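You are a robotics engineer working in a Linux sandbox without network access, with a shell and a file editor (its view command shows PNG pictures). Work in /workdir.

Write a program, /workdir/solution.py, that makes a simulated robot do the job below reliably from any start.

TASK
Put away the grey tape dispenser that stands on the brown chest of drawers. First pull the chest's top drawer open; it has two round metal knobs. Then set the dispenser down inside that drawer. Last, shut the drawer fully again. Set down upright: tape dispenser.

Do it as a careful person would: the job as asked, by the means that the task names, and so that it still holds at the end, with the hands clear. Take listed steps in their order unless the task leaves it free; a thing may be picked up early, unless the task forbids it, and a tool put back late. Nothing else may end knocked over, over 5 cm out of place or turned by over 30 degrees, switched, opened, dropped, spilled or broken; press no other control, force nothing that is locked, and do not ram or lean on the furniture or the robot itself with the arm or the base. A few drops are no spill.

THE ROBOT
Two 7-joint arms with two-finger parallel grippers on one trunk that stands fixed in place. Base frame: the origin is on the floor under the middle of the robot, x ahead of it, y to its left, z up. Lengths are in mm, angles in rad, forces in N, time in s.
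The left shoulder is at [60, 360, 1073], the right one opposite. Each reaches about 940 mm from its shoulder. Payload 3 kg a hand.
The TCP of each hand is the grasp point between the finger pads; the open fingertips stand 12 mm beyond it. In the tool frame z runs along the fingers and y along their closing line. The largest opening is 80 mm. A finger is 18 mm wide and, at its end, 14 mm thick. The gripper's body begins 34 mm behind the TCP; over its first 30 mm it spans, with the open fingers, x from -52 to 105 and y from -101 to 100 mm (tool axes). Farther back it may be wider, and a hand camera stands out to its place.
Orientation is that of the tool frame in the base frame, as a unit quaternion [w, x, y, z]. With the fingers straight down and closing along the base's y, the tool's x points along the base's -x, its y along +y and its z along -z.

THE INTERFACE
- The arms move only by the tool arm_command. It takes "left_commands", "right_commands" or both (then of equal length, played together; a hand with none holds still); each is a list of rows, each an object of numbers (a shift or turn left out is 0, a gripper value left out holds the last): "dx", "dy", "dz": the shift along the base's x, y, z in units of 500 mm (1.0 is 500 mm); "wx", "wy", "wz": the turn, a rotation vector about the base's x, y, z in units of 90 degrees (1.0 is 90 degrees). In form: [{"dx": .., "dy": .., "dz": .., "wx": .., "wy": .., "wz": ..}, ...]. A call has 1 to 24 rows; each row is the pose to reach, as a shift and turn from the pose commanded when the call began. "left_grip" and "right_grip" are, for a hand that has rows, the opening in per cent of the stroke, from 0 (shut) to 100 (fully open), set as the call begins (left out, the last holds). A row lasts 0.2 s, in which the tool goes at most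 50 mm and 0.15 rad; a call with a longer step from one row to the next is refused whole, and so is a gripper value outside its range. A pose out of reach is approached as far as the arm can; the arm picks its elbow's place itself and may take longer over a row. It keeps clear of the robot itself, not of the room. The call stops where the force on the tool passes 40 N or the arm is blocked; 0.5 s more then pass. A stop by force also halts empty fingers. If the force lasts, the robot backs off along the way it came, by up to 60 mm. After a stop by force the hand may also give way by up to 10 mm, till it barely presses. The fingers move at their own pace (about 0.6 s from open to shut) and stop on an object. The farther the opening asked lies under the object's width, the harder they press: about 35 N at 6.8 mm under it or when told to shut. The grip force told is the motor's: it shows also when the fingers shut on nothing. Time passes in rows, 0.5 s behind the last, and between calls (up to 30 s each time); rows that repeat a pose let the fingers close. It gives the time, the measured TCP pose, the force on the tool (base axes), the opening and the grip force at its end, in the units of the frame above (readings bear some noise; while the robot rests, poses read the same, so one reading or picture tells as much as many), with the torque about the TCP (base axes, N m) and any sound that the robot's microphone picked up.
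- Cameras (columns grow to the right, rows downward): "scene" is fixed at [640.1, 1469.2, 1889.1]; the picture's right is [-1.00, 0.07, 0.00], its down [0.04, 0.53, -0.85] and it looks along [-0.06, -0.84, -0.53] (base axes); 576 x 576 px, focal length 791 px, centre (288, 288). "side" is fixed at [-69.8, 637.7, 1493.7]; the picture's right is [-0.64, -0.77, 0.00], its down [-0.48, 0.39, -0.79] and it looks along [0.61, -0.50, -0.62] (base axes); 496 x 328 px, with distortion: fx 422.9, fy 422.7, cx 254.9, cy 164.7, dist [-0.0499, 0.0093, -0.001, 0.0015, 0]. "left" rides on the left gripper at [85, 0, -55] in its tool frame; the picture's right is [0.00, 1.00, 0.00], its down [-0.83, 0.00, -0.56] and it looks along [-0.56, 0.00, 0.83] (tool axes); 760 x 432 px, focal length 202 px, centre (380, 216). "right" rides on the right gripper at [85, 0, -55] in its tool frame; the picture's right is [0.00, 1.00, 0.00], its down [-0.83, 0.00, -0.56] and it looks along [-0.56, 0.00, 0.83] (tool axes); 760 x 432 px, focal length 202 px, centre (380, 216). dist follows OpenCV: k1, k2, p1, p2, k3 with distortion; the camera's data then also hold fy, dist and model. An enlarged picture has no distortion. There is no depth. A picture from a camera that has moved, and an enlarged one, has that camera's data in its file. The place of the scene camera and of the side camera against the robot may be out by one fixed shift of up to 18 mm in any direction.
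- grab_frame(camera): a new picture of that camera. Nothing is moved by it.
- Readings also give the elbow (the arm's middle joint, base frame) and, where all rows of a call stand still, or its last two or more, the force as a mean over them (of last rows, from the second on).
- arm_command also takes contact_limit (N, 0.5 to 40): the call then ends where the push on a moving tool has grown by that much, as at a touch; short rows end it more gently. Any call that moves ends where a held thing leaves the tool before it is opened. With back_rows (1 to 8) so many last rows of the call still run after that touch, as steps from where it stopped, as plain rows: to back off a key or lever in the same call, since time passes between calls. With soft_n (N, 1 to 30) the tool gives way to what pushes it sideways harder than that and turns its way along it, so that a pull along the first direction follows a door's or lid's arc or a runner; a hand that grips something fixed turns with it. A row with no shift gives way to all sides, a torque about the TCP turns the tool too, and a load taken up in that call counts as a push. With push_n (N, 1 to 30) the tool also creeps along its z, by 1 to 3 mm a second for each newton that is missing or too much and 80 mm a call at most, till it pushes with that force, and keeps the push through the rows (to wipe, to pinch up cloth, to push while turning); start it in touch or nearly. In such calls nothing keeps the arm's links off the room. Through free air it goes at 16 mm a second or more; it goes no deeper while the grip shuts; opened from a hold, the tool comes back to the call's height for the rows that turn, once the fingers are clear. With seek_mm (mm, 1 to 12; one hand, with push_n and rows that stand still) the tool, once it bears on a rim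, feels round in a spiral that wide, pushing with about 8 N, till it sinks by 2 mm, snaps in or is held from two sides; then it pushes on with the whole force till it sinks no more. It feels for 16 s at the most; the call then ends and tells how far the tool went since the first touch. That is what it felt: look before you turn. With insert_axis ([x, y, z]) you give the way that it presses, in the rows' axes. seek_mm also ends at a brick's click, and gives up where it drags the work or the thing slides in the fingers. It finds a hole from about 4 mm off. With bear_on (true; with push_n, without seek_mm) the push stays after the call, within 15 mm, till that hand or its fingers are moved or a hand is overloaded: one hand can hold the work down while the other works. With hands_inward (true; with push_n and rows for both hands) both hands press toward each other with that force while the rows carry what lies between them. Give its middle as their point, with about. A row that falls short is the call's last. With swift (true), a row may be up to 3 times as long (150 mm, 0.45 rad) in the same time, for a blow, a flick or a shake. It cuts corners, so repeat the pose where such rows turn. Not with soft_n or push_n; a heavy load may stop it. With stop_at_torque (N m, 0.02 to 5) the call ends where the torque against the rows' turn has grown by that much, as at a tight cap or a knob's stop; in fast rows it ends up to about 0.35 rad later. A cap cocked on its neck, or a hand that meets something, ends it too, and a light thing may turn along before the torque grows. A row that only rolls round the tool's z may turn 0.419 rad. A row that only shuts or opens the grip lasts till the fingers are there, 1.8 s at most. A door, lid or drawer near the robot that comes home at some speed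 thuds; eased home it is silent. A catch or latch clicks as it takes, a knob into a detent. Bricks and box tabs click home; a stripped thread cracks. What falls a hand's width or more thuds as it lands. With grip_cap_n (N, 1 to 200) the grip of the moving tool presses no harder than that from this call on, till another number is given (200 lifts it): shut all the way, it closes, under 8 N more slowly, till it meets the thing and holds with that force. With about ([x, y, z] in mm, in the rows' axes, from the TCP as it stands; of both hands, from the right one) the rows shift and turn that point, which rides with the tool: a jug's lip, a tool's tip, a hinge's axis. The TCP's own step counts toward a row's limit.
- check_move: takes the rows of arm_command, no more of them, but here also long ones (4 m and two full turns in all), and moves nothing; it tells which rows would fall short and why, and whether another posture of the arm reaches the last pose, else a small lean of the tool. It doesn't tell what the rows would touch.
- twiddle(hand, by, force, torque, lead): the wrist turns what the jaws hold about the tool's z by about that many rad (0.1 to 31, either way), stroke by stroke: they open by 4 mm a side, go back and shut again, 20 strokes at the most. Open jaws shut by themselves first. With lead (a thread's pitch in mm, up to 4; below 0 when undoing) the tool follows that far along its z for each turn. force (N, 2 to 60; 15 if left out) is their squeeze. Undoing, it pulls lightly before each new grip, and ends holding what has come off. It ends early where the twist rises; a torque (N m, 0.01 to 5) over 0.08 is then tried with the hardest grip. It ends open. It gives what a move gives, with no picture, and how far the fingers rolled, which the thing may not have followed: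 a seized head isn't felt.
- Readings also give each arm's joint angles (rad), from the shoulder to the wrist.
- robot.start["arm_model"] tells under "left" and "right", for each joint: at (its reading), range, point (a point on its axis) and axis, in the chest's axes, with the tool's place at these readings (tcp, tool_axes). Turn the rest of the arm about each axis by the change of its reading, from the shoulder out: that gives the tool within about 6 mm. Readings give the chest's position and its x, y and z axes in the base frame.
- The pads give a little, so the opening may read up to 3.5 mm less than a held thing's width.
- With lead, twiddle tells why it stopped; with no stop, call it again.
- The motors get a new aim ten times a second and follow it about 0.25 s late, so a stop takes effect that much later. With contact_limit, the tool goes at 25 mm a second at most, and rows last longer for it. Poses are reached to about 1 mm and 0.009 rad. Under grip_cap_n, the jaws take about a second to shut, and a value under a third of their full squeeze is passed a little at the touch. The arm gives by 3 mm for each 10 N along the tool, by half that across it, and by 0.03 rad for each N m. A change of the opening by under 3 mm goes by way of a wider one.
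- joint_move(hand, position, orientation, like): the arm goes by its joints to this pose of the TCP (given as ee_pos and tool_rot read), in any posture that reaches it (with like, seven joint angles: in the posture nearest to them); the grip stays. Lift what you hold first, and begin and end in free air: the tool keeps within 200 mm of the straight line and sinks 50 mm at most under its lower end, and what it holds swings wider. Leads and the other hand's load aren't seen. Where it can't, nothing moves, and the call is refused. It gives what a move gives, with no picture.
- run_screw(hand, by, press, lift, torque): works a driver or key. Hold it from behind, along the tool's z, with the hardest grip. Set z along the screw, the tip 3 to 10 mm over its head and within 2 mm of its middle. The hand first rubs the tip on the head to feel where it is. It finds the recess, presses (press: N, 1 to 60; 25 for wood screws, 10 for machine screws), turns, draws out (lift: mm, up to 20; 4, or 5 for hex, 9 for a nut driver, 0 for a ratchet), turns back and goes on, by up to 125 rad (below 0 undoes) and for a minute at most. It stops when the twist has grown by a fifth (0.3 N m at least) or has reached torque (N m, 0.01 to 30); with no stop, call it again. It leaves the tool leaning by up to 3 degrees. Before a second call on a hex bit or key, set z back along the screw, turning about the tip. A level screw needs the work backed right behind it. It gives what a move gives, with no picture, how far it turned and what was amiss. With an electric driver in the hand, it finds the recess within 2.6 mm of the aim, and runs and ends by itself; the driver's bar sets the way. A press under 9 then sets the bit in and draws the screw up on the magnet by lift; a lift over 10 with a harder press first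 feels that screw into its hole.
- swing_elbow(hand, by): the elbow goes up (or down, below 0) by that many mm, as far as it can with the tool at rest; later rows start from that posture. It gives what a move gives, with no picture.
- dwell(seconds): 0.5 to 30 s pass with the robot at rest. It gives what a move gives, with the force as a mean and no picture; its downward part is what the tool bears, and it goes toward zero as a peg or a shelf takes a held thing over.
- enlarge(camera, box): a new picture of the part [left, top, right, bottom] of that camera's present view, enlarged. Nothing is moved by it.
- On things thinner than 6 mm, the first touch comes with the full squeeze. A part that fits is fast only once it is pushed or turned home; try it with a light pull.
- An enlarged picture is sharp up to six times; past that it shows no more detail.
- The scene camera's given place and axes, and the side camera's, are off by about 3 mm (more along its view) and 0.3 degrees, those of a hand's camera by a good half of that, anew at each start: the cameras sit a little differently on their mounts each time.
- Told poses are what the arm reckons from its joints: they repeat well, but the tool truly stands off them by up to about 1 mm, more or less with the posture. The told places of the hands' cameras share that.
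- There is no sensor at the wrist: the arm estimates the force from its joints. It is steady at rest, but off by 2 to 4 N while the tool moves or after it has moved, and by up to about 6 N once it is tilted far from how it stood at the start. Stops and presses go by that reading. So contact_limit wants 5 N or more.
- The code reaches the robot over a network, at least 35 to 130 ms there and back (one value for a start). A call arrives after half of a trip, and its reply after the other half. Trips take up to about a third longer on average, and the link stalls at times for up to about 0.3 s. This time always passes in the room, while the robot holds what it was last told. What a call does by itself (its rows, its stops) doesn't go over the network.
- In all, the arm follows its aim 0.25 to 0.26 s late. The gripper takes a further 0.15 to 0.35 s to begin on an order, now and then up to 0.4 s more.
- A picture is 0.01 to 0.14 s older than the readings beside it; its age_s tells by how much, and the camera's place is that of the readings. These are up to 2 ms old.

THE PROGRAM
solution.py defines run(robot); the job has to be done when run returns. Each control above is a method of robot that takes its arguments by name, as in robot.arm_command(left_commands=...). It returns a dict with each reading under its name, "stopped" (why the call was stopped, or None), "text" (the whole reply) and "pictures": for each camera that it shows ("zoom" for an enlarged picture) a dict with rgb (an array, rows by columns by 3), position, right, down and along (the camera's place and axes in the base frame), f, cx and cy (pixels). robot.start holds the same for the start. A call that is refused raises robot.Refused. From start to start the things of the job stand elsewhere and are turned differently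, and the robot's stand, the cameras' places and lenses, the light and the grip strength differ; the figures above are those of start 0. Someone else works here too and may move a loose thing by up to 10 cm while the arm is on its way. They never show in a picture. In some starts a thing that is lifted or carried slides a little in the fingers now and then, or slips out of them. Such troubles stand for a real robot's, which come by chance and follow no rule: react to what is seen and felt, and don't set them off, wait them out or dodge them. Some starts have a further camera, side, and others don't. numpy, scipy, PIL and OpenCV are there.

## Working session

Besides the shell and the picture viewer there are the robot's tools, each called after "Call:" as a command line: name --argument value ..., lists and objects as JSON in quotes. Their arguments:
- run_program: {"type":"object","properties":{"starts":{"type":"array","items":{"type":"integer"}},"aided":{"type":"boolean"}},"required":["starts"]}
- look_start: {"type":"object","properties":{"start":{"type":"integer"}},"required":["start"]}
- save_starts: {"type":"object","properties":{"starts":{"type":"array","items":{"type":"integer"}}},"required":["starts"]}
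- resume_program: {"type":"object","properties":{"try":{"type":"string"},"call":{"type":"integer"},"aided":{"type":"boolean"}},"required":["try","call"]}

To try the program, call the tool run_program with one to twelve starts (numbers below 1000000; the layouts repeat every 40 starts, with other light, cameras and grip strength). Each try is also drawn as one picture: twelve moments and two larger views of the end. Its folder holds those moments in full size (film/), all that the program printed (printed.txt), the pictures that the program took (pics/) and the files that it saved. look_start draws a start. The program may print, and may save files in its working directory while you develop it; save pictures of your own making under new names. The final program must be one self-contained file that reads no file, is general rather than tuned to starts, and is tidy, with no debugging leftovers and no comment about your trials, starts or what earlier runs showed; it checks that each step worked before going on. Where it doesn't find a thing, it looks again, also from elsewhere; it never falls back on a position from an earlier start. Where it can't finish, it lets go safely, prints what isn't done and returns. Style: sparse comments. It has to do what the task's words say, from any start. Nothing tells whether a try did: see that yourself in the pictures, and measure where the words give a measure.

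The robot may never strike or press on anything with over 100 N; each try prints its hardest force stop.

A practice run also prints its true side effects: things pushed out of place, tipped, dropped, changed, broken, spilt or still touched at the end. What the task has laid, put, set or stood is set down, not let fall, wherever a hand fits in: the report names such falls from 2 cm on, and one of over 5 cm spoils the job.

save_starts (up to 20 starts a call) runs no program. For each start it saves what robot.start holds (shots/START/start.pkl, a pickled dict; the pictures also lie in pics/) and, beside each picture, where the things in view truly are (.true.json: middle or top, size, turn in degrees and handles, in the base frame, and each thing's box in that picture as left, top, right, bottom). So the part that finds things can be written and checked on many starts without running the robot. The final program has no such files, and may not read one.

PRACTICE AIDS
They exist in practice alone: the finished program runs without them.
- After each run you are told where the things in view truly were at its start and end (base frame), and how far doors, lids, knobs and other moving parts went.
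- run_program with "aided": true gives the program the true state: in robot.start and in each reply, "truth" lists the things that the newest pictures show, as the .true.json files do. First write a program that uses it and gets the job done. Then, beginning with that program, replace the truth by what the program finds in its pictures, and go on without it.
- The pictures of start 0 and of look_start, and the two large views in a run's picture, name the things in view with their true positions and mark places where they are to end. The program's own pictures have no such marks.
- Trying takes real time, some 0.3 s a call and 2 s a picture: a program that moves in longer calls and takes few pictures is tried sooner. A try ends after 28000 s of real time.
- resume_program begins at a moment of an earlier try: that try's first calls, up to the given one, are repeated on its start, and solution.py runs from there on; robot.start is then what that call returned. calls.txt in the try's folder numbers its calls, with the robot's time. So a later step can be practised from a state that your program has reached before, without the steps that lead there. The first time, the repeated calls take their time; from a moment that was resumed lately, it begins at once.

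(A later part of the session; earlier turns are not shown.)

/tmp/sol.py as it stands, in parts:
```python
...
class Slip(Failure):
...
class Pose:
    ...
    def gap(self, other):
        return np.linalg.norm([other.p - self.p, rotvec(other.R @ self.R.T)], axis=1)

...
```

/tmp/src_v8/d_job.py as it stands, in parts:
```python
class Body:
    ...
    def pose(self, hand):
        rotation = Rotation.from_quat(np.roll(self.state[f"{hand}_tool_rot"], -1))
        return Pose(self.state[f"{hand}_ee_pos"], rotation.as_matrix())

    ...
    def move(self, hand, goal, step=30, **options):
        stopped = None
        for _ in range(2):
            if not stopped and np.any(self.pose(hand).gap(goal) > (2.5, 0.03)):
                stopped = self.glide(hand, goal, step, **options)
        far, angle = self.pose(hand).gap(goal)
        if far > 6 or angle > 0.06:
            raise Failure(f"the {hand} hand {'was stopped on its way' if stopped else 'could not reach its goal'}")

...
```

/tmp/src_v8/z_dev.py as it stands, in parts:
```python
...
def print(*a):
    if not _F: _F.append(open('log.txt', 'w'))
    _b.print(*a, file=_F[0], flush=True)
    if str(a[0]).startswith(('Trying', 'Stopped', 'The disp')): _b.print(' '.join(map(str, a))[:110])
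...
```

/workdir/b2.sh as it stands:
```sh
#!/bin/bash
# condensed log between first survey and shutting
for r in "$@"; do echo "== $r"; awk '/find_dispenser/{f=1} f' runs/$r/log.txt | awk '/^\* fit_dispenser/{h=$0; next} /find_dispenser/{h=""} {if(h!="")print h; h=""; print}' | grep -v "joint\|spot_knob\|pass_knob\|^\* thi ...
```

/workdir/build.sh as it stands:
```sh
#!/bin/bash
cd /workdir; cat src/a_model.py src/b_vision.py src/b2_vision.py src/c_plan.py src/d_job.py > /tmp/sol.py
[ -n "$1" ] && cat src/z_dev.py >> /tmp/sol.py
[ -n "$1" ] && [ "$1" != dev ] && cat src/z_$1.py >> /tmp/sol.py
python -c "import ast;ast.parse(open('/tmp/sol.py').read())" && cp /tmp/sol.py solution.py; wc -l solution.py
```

Call:
run_program --starts '[104,105,106,107,108,109,110,111,112,113,114,115]'

```text
start 104: the program ran to its end; ended at 188 s after 99 calls; force stops 0; side effects: none; picture: runs/041_start104/film.png
truly, at the start (base frame, mm): top supply chest drawer middle [705.0, -50.0, 749.0], slid to 0.0 (shut 0.0, open 343.0); tape dispenser middle [804.0, -82.0, 916.0], turned -21.0 degrees; mug middle [697.0, 167.0, 927.0], turned -160.0 degrees; folded cleaning cloth middle [777.0, -320.0, 890.0], turned -90.0 degrees
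truly, at the end (base frame, mm): top supply chest drawer middle [705.0, -50.0, 749.0], slid to -0.0 (shut 0.0, open 343.0); tape dispenser middle [712.0, 91.0, 751.0], turned -45.0 degrees; mug middle [697.0, 167.0, 927.0], turned -160.0 degrees; hole punch lever middle [870.0, 37.0, 938.0], turned to -0.0 degrees (shut 0.0, open 16.0); hole punch middle [870.0, 47.0, 899.0], turned 0.0 degrees
truly, parts that move: top supply chest drawer slides from 0 (shut) to 343 (open) mm: 0 at the start, 0 to 259.7 on the way, -0 at the end; hole punch lever turns from 0 (shut) to 16 (open) degrees: -0 at the start, -0 to -0 on the way, -0 at the end; second supply chest drawer slides from 0 (shut) to 343 (open) mm: 0 at the start, 0 to 0 on the way, 0 at the end
The dispenser stands in the top drawer, and the drawer is shut.

start 105: the program ran to its end; ended at 148 s after 79 calls; force stops 0; side effects: none; picture: runs/041_start105/film.png
truly, at the start (base frame, mm): top supply chest drawer middle [852.0, 4.0, 749.0], slid to 0.0 (shut 0.0, open 343.0); tape dispenser middle [900.0, -11.0, 916.0], turned 174.0 degrees; mug middle [569.0, 172.0, 927.0], turned -115.0 degrees; hole punch lever middle [783.0, 202.0, 938.0], turned to -0.0 degrees (shut 0.0, open 16.0); hole punch middle [776.0, 210.0, 899.0], turned 45.0 degrees
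truly, at the end (base frame, mm): top supply chest drawer middle [852.0, 4.0, 749.0], slid to 0.0 (shut 0.0, open 343.0); tape dispenser middle [886.0, -62.0, 751.0], turned 105.0 degrees; folded cleaning cloth middle [1094.0, -137.0, 890.0], turned -45.0 degrees
truly, parts that move: top supply chest drawer slides from 0 (shut) to 343 (open) mm: 0 at the start, 0 to 299.4 on the way, 0 at the end; hole punch lever turns from 0 (shut) to 16 (open) degrees: -0 at the start, -0 to -0 on the way, -0 at the end; second supply chest drawer slides from 0 (shut) to 343 (open) mm: 0 at the start, 0 to 0 on the way, 0 at the end
The dispenser stands in the top drawer, and the drawer is shut.

start 106: the program ran to its end; ended at 194 s after 103 calls; force stops 0; side effects: none; picture: runs/041_start106/film.png
truly, at the start (base frame, mm): top supply chest drawer middle [958.0, 39.0, 749.0], slid to 0.0 (shut 0.0, open 343.0); tape dispenser middle [915.0, -107.0, 916.0], turned 138.0 degrees; mug middle [817.0, 169.0, 927.0], turned -115.0 degrees
truly, at the end (base frame, mm): top supply chest drawer middle [958.0, 39.0, 749.0], slid to -0.0 (shut 0.0, open 343.0); tape dispenser middle [945.0, 120.0, 751.0], turned -180.0 degrees; mug middle [817.0, 169.0, 927.0], turned -115.0 degrees; pencil middle [853.0, 11.0, 726.0], turned -47.0 degrees; pencil middle [841.0, 2.0, 719.0], turned -48.0 degrees; marker pen middle [709.0, 161.0, 724.0], turned -41.0 degrees; pencil middle [853.0, 11.0, 719.0], turned -47.0 degrees; hole punch lever middle [1031.0, 199.0, 938.0], turned to -0.0 degrees (shut 0.0, open 16.0); hole punch middle [1024.0, 206.0, 899.0], turned 45.0 degrees
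truly, parts that move: top supply chest drawer slides from 0 (shut) to 343 (open) mm: 0 at the start, 0 to 300.2 on the way, -0 at the end; hole punch lever turns from 0 (shut) to 16 (open) degrees: -0 at the start, -0 to -0 on the way, -0 at the end; second supply chest drawer slides from 0 (shut) to 343 (open) mm: 0 at the start, 0 to 0 on the way, 0 at the end
The dispenser stands in the top drawer, and the drawer is shut.

start 107: the program ran to its end; ended at 208 s after 111 calls; force stops 0; side effects: none; picture: runs/041_start107/film.png
truly, at the start (base frame, mm): top supply chest drawer middle [958.0, 39.0, 749.0], slid to 0.0 (shut 0.0, open 343.0); tape dispenser middle [865.0, 172.0, 916.0], turned 67.0 degrees; mug middle [763.0, 296.0, 927.0], turned -115.0 degrees
truly, at the end (base frame, mm): top supply chest drawer middle [958.0, 39.0, 749.0], slid to -0.0 (shut 0.0, open 343.0); tape dispenser middle [880.0, 154.0, 751.0], turned 90.0 degrees; mug middle [763.0, 296.0, 927.0], turned -115.0 degrees; pencil middle [853.0, 11.0, 726.0], turned -47.0 degrees; pencil middle [841.0, 1.0, 719.0], turned -48.0 degrees; marker pen middle [709.0, 161.0, 724.0], turned -41.0 degrees; pencil middle [853.0, 11.0, 719.0], turned -47.0 degrees
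truly, parts that move: top supply chest drawer slides from 0 (shut) to 343 (open) mm: 0 at the start, 0 to 299 on the way, -0 at the end; hole punch lever turns from 0 (shut) to 16 (open) degrees: -0 at the start, -0 to -0 on the way, -0 at the end; second supply chest drawer slides from 0 (shut) to 343 (open) mm: 0 at the start, 0 to 0 on the way, 0 at the end
The dispenser stands in the top drawer, and the drawer is shut.

start 108: the program ran to its end; ended at 186 s after 96 calls; force stops 0; side effects: none; picture: runs/041_start108/film.png
truly, at the start (base frame, mm): top supply chest drawer middle [888.0, -32.0, 749.0], slid to 0.0 (shut 0.0, open 343.0); tape dispenser middle [807.0, -95.0, 916.0], turned 113.0 degrees; mug middle [701.0, 144.0, 927.0], turned -115.0 degrees
truly, at the end (base frame, mm): top supply chest drawer middle [888.0, -32.0, 749.0], slid to 0.0 (shut 0.0, open 343.0); tape dispenser middle [895.0, -21.0, 751.0], turned 116.0 degrees; mug middle [701.0, 144.0, 927.0], turned -115.0 degrees; hole punch lever middle [915.0, 174.0, 938.0], turned to -0.0 degrees (shut 0.0, open 16.0); hole punch middle [908.0, 181.0, 899.0], turned 45.0 degrees
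truly, parts that move: top supply chest drawer slides from 0 (shut) to 343 (open) mm: 0 at the start, 0 to 300.2 on the way, 0 at the end; hole punch lever turns from 0 (shut) to 16 (open) degrees: -0 at the start, -0 to -0 on the way, -0 at the end; second supply chest drawer slides from 0 (shut) to 343 (open) mm: 0 at the start, 0 to 0 on the way, 0 at the end
Trying again: the dispenser slipped out of the fingers
The dispenser stands in the top drawer, and the drawer is shut.

start 109: the program ran to its end; ended at 150 s after 81 calls; force stops 0; side effects: none; picture: runs/041_start109/film.png
truly, at the start (base frame, mm): top supply chest drawer middle [705.0, -50.0, 749.0], slid to 0.0 (shut 0.0, open 343.0); tape dispenser middle [743.0, -115.0, 916.0], turned -66.0 degrees; mug middle [697.0, 189.0, 927.0], turned -160.0 degrees; folded cleaning cloth middle [777.0, -320.0, 890.0], turned -90.0 degrees; hole punch lever middle [870.0, 58.0, 938.0], turned to -0.0 degrees (shut 0.0, open 16.0); hole punch middle [870.0, 68.0, 899.0], turned 0.0 degrees
truly, at the end (base frame, mm): top supply chest drawer middle [705.0, -50.0, 749.0], slid to 0.0 (shut 0.0, open 343.0); tape dispenser middle [714.0, -188.0, 751.0], turned 180.0 degrees; mug middle [697.0, 189.0, 927.0], turned -160.0 degrees; hole punch lever middle [870.0, 58.0, 938.0], turned to -0.0 degrees (shut 0.0, open 16.0); hole punch middle [870.0, 68.0, 899.0], turned 0.0 degrees
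truly, parts that move: top supply chest drawer slides from 0 (shut) to 343 (open) mm: 0 at the start, 0 to 260.1 on the way, 0 at the end; hole punch lever turns from 0 (shut) to 16 (open) degrees: -0 at the start, -0 to -0 on the way, -0 at the end; second supply chest drawer slides from 0 (shut) to 343 (open) mm: 0 at the start, 0 to 0 on the way, 0 at the end
The dispenser stands in the top drawer, and the drawer is shut.

start 110: the program ran to its end; ended at 152 s after 80 calls; force stops 0; side effects: none; picture: runs/041_start110/film.png
truly, at the start (base frame, mm): top supply chest drawer middle [705.0, -50.0, 749.0], slid to 0.0 (shut 0.0, open 343.0); tape dispenser middle [836.0, -152.0, 916.0], turned -161.0 degrees; mug middle [729.0, 270.0, 927.0], turned -160.0 degrees; folded cleaning cloth middle [777.0, -320.0, 890.0], turned -90.0 degrees; hole punch lever middle [902.0, 140.0, 938.0], turned to -0.0 degrees (shut 0.0, open 16.0); hole punch middle [902.0, 150.0, 899.0], turned 0.0 degrees
truly, at the end (base frame, mm): top supply chest drawer middle [705.0, -50.0, 749.0], slid to -0.0 (shut 0.0, open 343.0); tape dispenser middle [725.0, 20.0, 751.0], turned 135.0 degrees; mug middle [729.0, 270.0, 927.0], turned -160.0 degrees; hole punch lever middle [902.0, 140.0, 938.0], turned to -0.0 degrees (shut 0.0, open 16.0); hole punch middle [902.0, 150.0, 899.0], turned 0.0 degrees
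truly, parts that move: top supply chest drawer slides from 0 (shut) to 343 (open) mm: 0 at the start, 0 to 258.6 on the way, -0 at the end; hole punch lever turns from 0 (shut) to 16 (open) degrees: -0 at the start, -0 to -0 on the way, -0 at the end; second supply chest drawer slides from 0 (shut) to 343 (open) mm: 0 at the start, 0 to 0 on the way, 0 at the end
The dispenser stands in the top drawer, and the drawer is shut.

start 111: the program ran to its end; ended at 206 s after 106 calls; force stops 0; side effects: none; picture: runs/041_start111/film.png
truly, at the start (base frame, mm): top supply chest drawer middle [923.0, 4.0, 749.0], slid to 0.0 (shut 0.0, open 343.0); tape dispenser middle [860.0, 38.0, 916.0], turned 173.0 degrees; mug middle [736.0, 179.0, 927.0], turned -115.0 degrees; hole punch lever middle [950.0, 210.0, 938.0], turned to -0.0 degrees (shut 0.0, open 16.0); hole punch middle [943.0, 217.0, 899.0], turned 45.0 degrees
truly, at the end (base frame, mm): top supply chest drawer middle [923.0, 4.0, 749.0], slid to 0.0 (shut 0.0, open 343.0); tape dispenser middle [910.0, 94.0, 751.0], turned -179.0 degrees; mug middle [736.0, 179.0, 927.0], turned -115.0 degrees; hole punch lever middle [950.0, 210.0, 938.0], turned to -0.0 degrees (shut 0.0, open 16.0); hole punch middle [943.0, 217.0, 899.0], turned 45.0 degrees
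truly, parts that move: top supply chest drawer slides from 0 (shut) to 343 (open) mm: 0 at the start, 0 to 299.9 on the way, 0 at the end; hole punch lever turns from 0 (shut) to 16 (open) degrees: -0 at the start, -0 to -0 on the way, -0 at the end; second supply chest drawer slides from 0 (shut) to 343 (open) mm: 0 at the start, 0 to 0 on the way, 0 at the end
Trying again: the dispenser slipped out of the fingers
The dispenser stands in the top drawer, and the drawer is shut.

start 112: the program ran to its end; ended at 208 s after 104 calls; force stops 0; side effects: none; picture: runs/041_start112/film.png
truly, at the start (base frame, mm): top supply chest drawer middle [755.0, 0.0, 749.0], slid to 0.0 (shut 0.0, open 343.0); tape dispenser middle [904.0, -122.0, 916.0], turned 1.0 degrees; mug middle [747.0, 207.0, 927.0], turned -160.0 degrees; folded cleaning cloth middle [827.0, -270.0, 890.0], turned -90.0 degrees
truly, at the end (base frame, mm): top supply chest drawer middle [755.0, 0.0, 749.0], slid to -0.0 (shut 0.0, open 343.0); tape dispenser middle [800.0, 70.0, 751.0], turned -45.0 degrees; mug middle [747.0, 207.0, 927.0], turned -160.0 degrees; hole punch lever middle [920.0, 76.0, 938.0], turned to -0.0 degrees (shut 0.0, open 16.0); hole punch middle [920.0, 86.0, 899.0], turned 0.0 degrees
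truly, parts that move: top supply chest drawer slides from 0 (shut) to 343 (open) mm: 0 at the start, 0 to 299.6 on the way, -0 at the end; hole punch lever turns from 0 (shut) to 16 (open) degrees: -0 at the start, -0 to -0 on the way, -0 at the end; second supply chest drawer slides from 0 (shut) to 343 (open) mm: 0 at the start, 0 to 0 on the way, 0 at the end
The dispenser stands in the top drawer, and the drawer is shut.

start 113: the program ran to its end; ended at 188 s after 100 calls; force stops 0; side effects: none; picture: runs/041_start113/film.png
truly, at the start (base frame, mm): top supply chest drawer middle [755.0, -100.0, 749.0], slid to 0.0 (shut 0.0, open 343.0); tape dispenser middle [792.0, -173.0, 916.0], turned -107.0 degrees; mug middle [747.0, 118.0, 927.0], turned -160.0 degrees
truly, at the end (base frame, mm): top supply chest drawer middle [755.0, -100.0, 749.0], slid to 0.0 (shut 0.0, open 343.0); tape dispenser middle [767.0, 38.0, 751.0], turned -105.0 degrees; mug middle [747.0, 118.0, 927.0], turned -160.0 degrees; hole punch lever middle [920.0, -12.0, 938.0], turned to -0.0 degrees (shut 0.0, open 16.0); hole punch middle [920.0, -2.0, 899.0], turned 0.0 degrees
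truly, parts that move: top supply chest drawer slides from 0 (shut) to 343 (open) mm: 0 at the start, 0 to 299.1 on the way, 0 at the end; hole punch lever turns from 0 (shut) to 16 (open) degrees: -0 at the start, -0 to -0 on the way, -0 at the end; second supply chest drawer slides from 0 (shut) to 343 (open) mm: 0 at the start, 0 to 0 on the way, 0 at the end
Trying again: the dispenser slipped out of the fingers
The dispenser stands in the top drawer, and the drawer is shut.

start 114: the program ran to its end; ended at 153 s after 86 calls; force stops 0; side effects: none; picture: runs/041_start114/film.png
truly, at the start (base frame, mm): top supply chest drawer middle [705.0, -50.0, 749.0], slid to 0.0 (shut 0.0, open 343.0); tape dispenser middle [605.0, -132.0, 916.0], turned -169.0 degrees; mug middle [697.0, 239.0, 927.0], turned -160.0 degrees; folded cleaning cloth middle [777.0, -320.0, 890.0], turned -90.0 degrees; hole punch lever middle [870.0, 109.0, 938.0], turned to -0.0 degrees (shut 0.0, open 16.0); hole punch middle [870.0, 119.0, 899.0], turned 0.0 degrees
truly, at the end (base frame, mm): top supply chest drawer middle [705.0, -50.0, 749.0], slid to -0.0 (shut 0.0, open 343.0); tape dispenser middle [708.0, -118.0, 751.0], turned -135.0 degrees; mug middle [697.0, 239.0, 927.0], turned -160.0 degrees; marker pen middle [616.0, 212.0, 724.0], turned -86.0 degrees; pencil middle [611.0, 5.0, 726.0], turned -92.0 degrees; pencil middle [596.0, 6.0, 719.0], turned -93.0 degrees; hole punch lever middle [870.0, 109.0, 938.0], turned to -0.0 degrees (shut 0.0, open 16.0); hole punch middle [870.0, 119.0, 899.0], turned 0.0 degrees
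truly, parts that move: top supply chest drawer slides from 0 (shut) to 343 (open) mm: 0 at the start, 0 to 259.4 on the way, -0 at the end; hole punch lever turns from 0 (shut) to 16 (open) degrees: -0 at the start, -0 to -0 on the way, -0 at the end; second supply chest drawer slides from 0 (shut) to 343 (open) mm: 0 at the start, 0 to 0 on the way, 0 at the end
The dispenser stands in the top drawer, and the drawer is shut.

start 115: the program ran to its end; ended at 251 s after 128 calls; force stops 0; side effects: none; picture: runs/041_start115/film.png
truly, at the start (base frame, mm): top supply chest drawer middle [852.0, 4.0, 749.0], slid to 0.0 (shut 0.0, open 343.0); tape dispenser middle [831.0, -22.0, 916.0], turned -69.0 degrees; mug middle [659.0, 262.0, 927.0], turned -115.0 degrees
truly, at the end (base frame, mm): top supply chest drawer middle [852.0, 4.0, 749.0], slid to -0.0 (shut 0.0, open 343.0); tape dispenser middle [882.0, 33.0, 751.0], turned -90.0 degrees; folded cleaning cloth middle [1094.0, -137.0, 890.0], turned -45.0 degrees
truly, parts that move: top supply chest drawer slides from 0 (shut) to 343 (open) mm: 0 at the start, 0 to 300.2 on the way, -0 at the end; second supply chest drawer slides from 0 (shut) to 343 (open) mm: 0 at the start, 0 to 0 on the way, 0 at the end; hole punch lever turns from 0 (shut) to 16 (open) degrees: -0 at the start, -0 to -0 on the way, -0 at the end
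Trying again: the left hand was stopped on its way
The dispenser stands in the top drawer, and the drawer is shut.
```

```bash
cd /workdir && ls runs/041_start115; cut -c1-220 runs/041_start115/calls.txt | sed -n 30,100p
```

```text
calls.txt
film
film.png
pics
printed.txt
solution.py
30 57.6 s grab_frame
31 60.8 s joint_move
32 60.8 s grab_frame
33 63.5 s joint_move
34 63.5 s grab_frame
35 70.3 s joint_move
36 72.9 s joint_move
37 75.2 s joint_move
38 76.7 s joint_move
39 78.2 s joint_move
40 78.3 s grab_frame
41 83.8 s arm_command
42 83.8 s grab_frame
43 87.3 s arm_command
44 89.6 s arm_command
45 90.9 s arm_command
46 92.0 s arm_command
47 93.2 s arm_command
48 95.1 s arm_command
49 96.7 s arm_command
50 99.1 s joint_move
51 100.6 s joint_move
52 102.9 s joint_move
53 104.9 s joint_move
54 106.8 s joint_move
55 106.8 s grab_frame
56 109.9 s joint_move
57 110.0 s grab_frame
58 112.9 s joint_move
59 113.0 s grab_frame
60 120.3 s joint_move
61 122.3 s joint_move
62 124.0 s joint_move
63 125.7 s joint_move
64 127.9 s joint_move
65 128.0 s grab_frame
66 133.5 s arm_command
67 133.6 s grab_frame
68 137.0 s arm_command
69 140.2 s arm_command
70 141.4 s arm_command
71 144.4 s arm_command
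72 147.5 s arm_command
73 149.2 s arm_command
74 151.1 s arm_command
75 152.7 s arm_command
76 154.5 s joint_move
77 156.1 s joint_move
78 158.7 s joint_move
79 160.6 s joint_move
80 160.7 s grab_frame
81 163.7 s joint_move
82 163.8 s grab_frame
83 166.6 s joint_move
84 166.7 s grab_frame
85 178.9 s joint_move
86 178.9 s grab_frame
87 183.5 s arm_command
88 183.6 s grab_frame
89 186.8 s arm_command
90 189.0 s arm_command
91 190.2 s arm_command
92 191.6 s arm_command
93 195.5 s arm_command
94 199.5 s arm_command
95 202.6 s arm_command
96 203.8 s arm_command
97 205.5 s arm_command
98 208.9 s arm_command
99 208.9 s grab_frame
100 211.2 s joint_move
```

View /workdir/runs/041_start115/film.png

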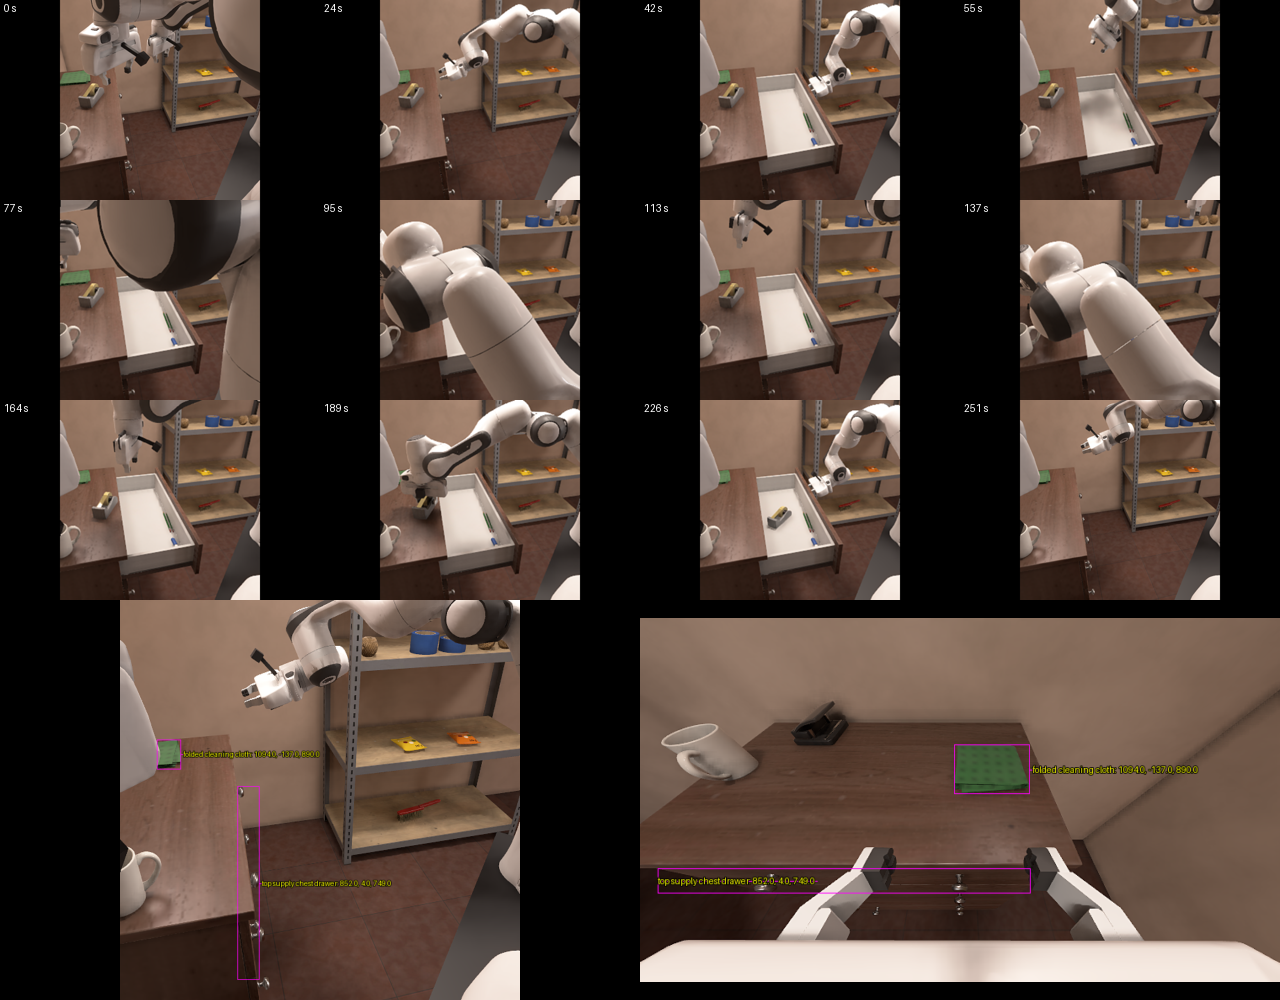

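```bash
cd /workdir && cp solution.py keep/final_v2.py && ./build.sh dev
```

```text
1427 solution.py
```

Call:
run_program --starts '[115]' --aided true

```text
start 115: the program ran to its end; ended at 203 s after 102 calls; force stops 0; side effects: none; picture: runs/042_start115/film.png
truly, at the start (base frame, mm): top supply chest drawer middle [852.0, 4.0, 749.0], slid to 0.0 (shut 0.0, open 343.0); tape dispenser middle [831.0, -22.0, 916.0], turned -69.0 degrees; mug middle [659.0, 262.0, 927.0], turned -115.0 degrees
truly, at the end (base frame, mm): top supply chest drawer middle [852.0, 4.0, 749.0], slid to -0.0 (shut 0.0, open 343.0); tape dispenser middle [882.0, 33.0, 751.0], turned -90.0 degrees; folded cleaning cloth middle [1094.0, -137.0, 890.0], turned -45.0 degrees
truly, parts that move: top supply chest drawer slides from 0 (shut) to 343 (open) mm: 0 at the start, 0 to 299 on the way, -0 at the end; second supply chest drawer slides from 0 (shut) to 343 (open) mm: 0 at the start, 0 to 0 on the way, 0 at the end; hole punch lever turns from 0 (shut) to 16 (open) degrees: -0 at the start, -0 to -0 on the way, -0 at the end
The dispenser stands in the top drawer, and the drawer is shut.
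```

```bash
cd /workdir && ./b2.sh 042_start115 | head -60
```

```text
== 042_start115
* find_dispenser (<[830.4 -21.2 880. ] -69.1>, 0.76) 1.2s
  63.7 view#10 right ([831.0, -22.0, 916.0], -69.0, 0, [880.0, 952.0])
* find_dispenser (<[830.8 -21.4 880. ] -68.6>, 0.77) 1.6s
* carry_options () 0.1s
* slide_options (12, (4.54, left, Grip(flipped=False, roll=0, lean=20, x=-65, z=35, side=0), <[714.    2.7 880. ] -68.6>)) 2.3s
  78.4 view#11 left ([831.0, -22.0, 916.0], -69.0, 0, [880.0, 952.0])
* fit_dispenser (<[834.2 -25.6 880. ] -68.4>, 0.85) 0.0s
  83.2 arm_c l [803.8  50.2 976.7] F [-1.5 -0.2 -0.4] op 80.0 ff 0.0 T0  {'contact_limit': 15}  
  83.2 view#12 left ([831.0, -22.0, 916.0], -69.0, 0, [880.0, 952.0])
* fit_dispenser (<[834.4 -27.5 880. ] -68.7>, 0.87) 0.1s
  86.7 arm_c l [810.3  34.4 918.1] F [-1.4  1.5  0.3] op 80.0 ff 0.0 T0  {'contact_limit': 10}  
  90.1 arm_c l [810.2  34.5 918.1] F [-4.   0.1 -0.5] op 38.1 ff 14.0 T0  {'left_grip': 0}  
  91.4 arm_c l [810.1  34.6 918.1] F [-4.1 -0.1  0.4] op 38.1 ff 35.0 T0  {'left_grip': 0}  
  94.5 arm_c l [750.6  49.5 918.1] F [-2.   2.9  2.5] op 38.1 ff 34.8 T0    
  97.7 arm_c l [689.7  63.9 918.1] F [0.1 0.  0.1] op 38.1 ff 34.6 T0    
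  99.4 arm_c l [690.   64.1 917.9] F [-1.5  0.2 -0.2] op 79.7 ff 0.0 T0  {'left_grip': 100}  
  101.3 arm_c l [684.1  78.4 977.1] F [-2.2 -0.1 -1.1] op 79.7 ff 0.0 T0    
  103.1 arm_c l [ 643.2   97.4 1060.1] F [-2.1  2.4 -1. ] op 79.7 ff 0.0 T0    
  111.7 view#13 right ([712.0, 8.0, 916.0], -68.0, 0, [880.0, 952.0])
  115.5 view#14 right ([712.0, 8.0, 916.0], -68.0, 0, [880.0, 952.0])
* find_dispenser (<[711.3   8.8 880. ] -68.2>, 0.79) 1.3s
  118.5 view#15 right ([712.0, 8.0, 916.0], -68.0, 0, [880.0, 952.0])
* find_dispenser (<[712.   8. 880.] -68.2>, 0.77) 1.7s
* carry_options (8, (2.73, right, Grip(flipped=True, roll=0, lean=0, x=10, z=38, side=0), <[ 670.6 -178.9  715. ] -89.8>, 45)) 7.6s
  131.1 view#16 right ([712.0, 8.0, 916.0], -68.0, 0, [880.0, 952.0])
* fit_dispenser (<[711.    7.2 880. ] -68.6>, 0.84) 0.1s
  135.7 arm_c r [714.4  -2.4 977.4] F [-2.3  0.8 -0.1] op 79.8 ff 0.1 T0  {'contact_limit': 15}  
  135.7 view#17 right ([712.0, 8.0, 916.0], -68.0, 0, [880.0, 952.0])
* fit_dispenser (<[711.2   7.1 880. ] -68.6>, 0.84) 0.1s
  139.0 arm_c r [714.4  -2.6 920.9] F [-3.1  1.2 -0.3] op 79.8 ff 0.1 T0  {'contact_limit': 10}  
  141.2 arm_c r [714.7  -2.6 921. ] F [-3.3  1.5  0.1] op 57.9 ff 13.6 T0  {'right_grip': 0}  
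  142.4 arm_c r [714.7  -2.6 921. ] F [-4.3  0.3  0.6] op 57.9 ff 35.1 T0  {'right_grip': 0}  
  143.8 arm_c r [714.8  -1.7 966. ] F [-2.3 -0.6 -6. ] op 57.9 ff 34.9 T0    
  147.8 arm_c r [ 671.1 -189.7  966.3] F [-0.5  0.6 -6.3] op 57.9 ff 34.6 T1    
  151.7 arm_c r [ 670.5 -188.4  775.2] F [-0.8  2.1 -7.2] op 57.9 ff 35.1 T0    
  155.0 arm_c r [ 670.2 -188.9  755.9] F [-0.4  0.5 -6.3] op 57.9 ff 35.0 T0  {'contact_limit': 12} stopped in row 13 (right
  156.1 arm_c r [ 670.4 -189.   756. ] F [-0.6  0.8 -1.3] op 79.8 ff 0.0 T0  {'right_grip': 100}  
  157.9 arm_c r [ 670.1 -188.7  811.2] F [-0.4  0.5 -2.3] op 79.8 ff 0.1 T0    
  161.2 arm_c r [ 670.4 -189.2 1060.8] F [-2.5  0.9 -1.5] op 79.8 ff 0.2 T0    
  161.2 view#18 right ([671.0, -179.0, 751.0], -90.0, 0, [715.0, 787.0])
* fit_dispenser (<[ 670.4 -175.6  715. ] -90.0>, 0.77) 0.0s
  165.8 view#19 right ([671.0, -179.0, 751.0], -90.0, 0, [715.0, 787.0])
  169.2 arm_c r [ 651.9 -483.9  909.7] F [-1.9  1.1  1.8] op 79.8 ff 0.1 T0    
  169.2 view#20 right ([671.0, -179.0, 751.0], -90.0, 0, [715.0, 787.0])
  171.6 arm_c r [ 649.3 -483.6  819.9] F [ 0.3  1.4 -0.8] op 79.8 ff 0.0 T0    
  171.6 view#21 right ([671.0, -179.0, 751.0], -90.0, 0, [715.0, 787.0])
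  174.7 arm_c r [ 661.5 -472.3  769.8] F [-1.5  3.   0.2] op 79.8 ff 0.0 T0  {'contact_limit': 12}  
  178.0 arm_c r [ 661.  -471.5  770.2] F [-2.8  4.4  0.6] op 34.4 ff 13.8 T0  {'right_grip': 0}  
  179.3 arm_c r [ 661.  -471.5  770.2] F [-2.8  4.8  0.5] op 34.2 ff 34.6 T0  {'right_grip': 0}  
  182.0 arm_c r [ 724.9 -407.3  770.3] F [-14.1  -3.8   3. ] op 34.2 ff 34.9 T0    
  185.0 arm_c r [ 798.1 -334.2  769.9] F [-12.5  -8.1   2.5] op 34.2 ff 34.6 T0    
  187.9 arm_c r [ 869.  -263.6  770.1] F [-8.8 -6.5 -0.2] op 34.2 ff 35.0 T0    
  188.7 arm_c r [ 870.1 -262.7  769.9] F [-9.  -6.3  0.1] op 34.2 ff 34.8 T0    
  189.4 arm_c r [ 871.5 -261.   769.8] F [-10.3  -4.6  -0.2] op 34.2 ff 34.7 T0    
  190.2 arm_c r [ 872.4 -260.3  769.8] F [-9.2 -6.2 -0.7] op 34.2 ff 34.8 T0    
     TEXT ['heard: click']
  190.9 arm_c r [ 872.8 -259.8  769.9] F [-12.   -5.7   0.2] op 34.2 ff 35.2 T0    
  191.7 arm_c r [ 872.8 -259.7  769.9] F [-14.8  -7.7   0.2] op 34.2 ff 35.0 T0    
  192.5 arm_c r [ 872.8 -259.7  769.8] F [-16.8 -10.1   1.8] op 34.2 ff 35.1 T0    
```

```bash
cd /workdir && cat > solution.py <<'E'
def run(robot):
    print(robot.start["text"][:900])
E
```

```text
(no output)
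```

Call:
resume_program --try "041_start115" --call 46

```text
start 115: the program ran to its end; ended at 92 s after 0 calls; force stops 0; side effects: dispenser is still touched; picture: runs/043_start115/film.png
truly, at the start (base frame, mm): top supply chest drawer middle [852.0, 4.0, 749.0], slid to 0.0 (shut 0.0, open 343.0); tape dispenser middle [831.0, -22.0, 916.0], turned -69.0 degrees; mug middle [659.0, 262.0, 927.0], turned -115.0 degrees
truly, at the end (base frame, mm): top supply chest drawer middle [640.0, -209.0, 749.0], slid to 300.2 (shut 0.0, open 343.0); tape dispenser middle [831.0, -22.0, 916.0], turned -68.0 degrees; top supply chest drawer inside top [683.0, -166.0, 715.0], turned -45.0 degrees; hole punch lever middle [874.0, 293.0, 938.0], turned to -0.0 degrees (shut 0.0, open 16.0); hole punch middle [866.0, 300.0, 899.0], turned 45.0 degrees; mug middle [659.0, 262.0, 927.0], turned -115.0 degrees; folded cleaning cloth middle [1094.0, -137.0, 890.0], turned -45.0 degrees; second supply chest drawer middle [852.0, 3.0, 566.0], slid to 0.0 (shut 0.0, open 343.0)
truly, parts that move: top supply chest drawer slides from 0 (shut) to 343 (open) mm: 0 at the start, 0 to 300.2 on the way, 300.2 at the end; second supply chest drawer slides from 0 (shut) to 343 (open) mm: 0 at the start, 0 to 0 on the way, 0 at the end; hole punch lever turns from 0 (shut) to 16 (open) degrees: -0 at the start, -0 to -0 on the way, -0 at the end
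clock: 92.0
left_ee_pos: [808.0, 34.8, 919.2]
left_tool_rot: [0.148, 0.554, 0.814, -0.096]
left_force: [-2.2, 3.0, 2.1]
left_moment: [-0.39, -0.21, 0.23]
left_opening: 38.1
left_finger_force: 35.0
left_joint angles: [0.237, 0.932, 0.209, 1.131, 0.122, 0.852, -0.923]
left_elbow: [349.1, 273.0, 1197.2]
right_ee_pos: [330.3, -490.1, 1249.9]
right_tool_rot: [0.001, -0.002, 1.0, 0.001]
right_force: [-0.7, 0.9, -1.8]
right_moment: [-0.01, 0.13, -0.09]
right_opening: 79.8
right_finger_force: 0.3
right_joint angles: [-0.12, -0.815, -0.201, 2.306, -0.143, 1.639, -0.272]
right_elbow: [-115.1, -355.0, 1347.9]
left joints allow a turn about the tool's z of: [2.967, -3.142]
chest position: [-0.1, 0.0, 1073.1]
chest axes: [[1.0, 0.0, 0.0002], [0.0, 1.0, 0.0], [-0.0002, 0.0, 1.0]]
stopped in row 3 (left hand): the held thing left the tool; the commanded pose is now the measured one
```

```bash
cd /workdir && cp keep/final_v2.py solution.py
```

```text
(no output)
```

```bash
cd /workdir && python - <<'E'
p='src/d_job.py'; s=open(p).read()
old='''        far, angle = self.pose(hand).gap(goal)
        if far > 6 or angle > 0.06:
'''
new='''        if stopped and "left the tool" in stopped:
            raise Slip("the dispenser slipped out of the fingers")
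        far, angle = self.pose(hand).gap(goal)
        if far > 6 or angle > 0.06:
'''
assert old in s
s=s.replace(old,new)
open(p,'w').write(s)
E
grep -n "stopped in row" runs/040_start1/log.txt | head -3 | cut -c1-260; ./build.sh
```

```text
73:  91.6 arm_c r [ 827.4 -103.5  933.3] F [ 2.5  1.6 -2.8] op 0.0 ff 28.6 T0 q [ 0.7  0.9 -0.7  1.5  2.1  1.1  1. ]   stopped in row 12 (right hand): the held thing left the tool; the commanded pose is now the measured one 
74:     TEXT ['stopped in row 12 (right hand): the held thing left the tool; the commanded pose is now the measured one']
199:  225.5 arm_c r [ 679.4 -225.4  756.2] F [ 1.2 -1.6 -4.8] op 58.0 ff 36.9 T0 q [ 0.2  0.7  0.   1.8 -0.   0.5  1. ]  {'contact_limit': 12} stopped in row 13 (right hand): the force on the tool changed by as much as was asked; the commanded pose now lies on
1357 solution.py
```

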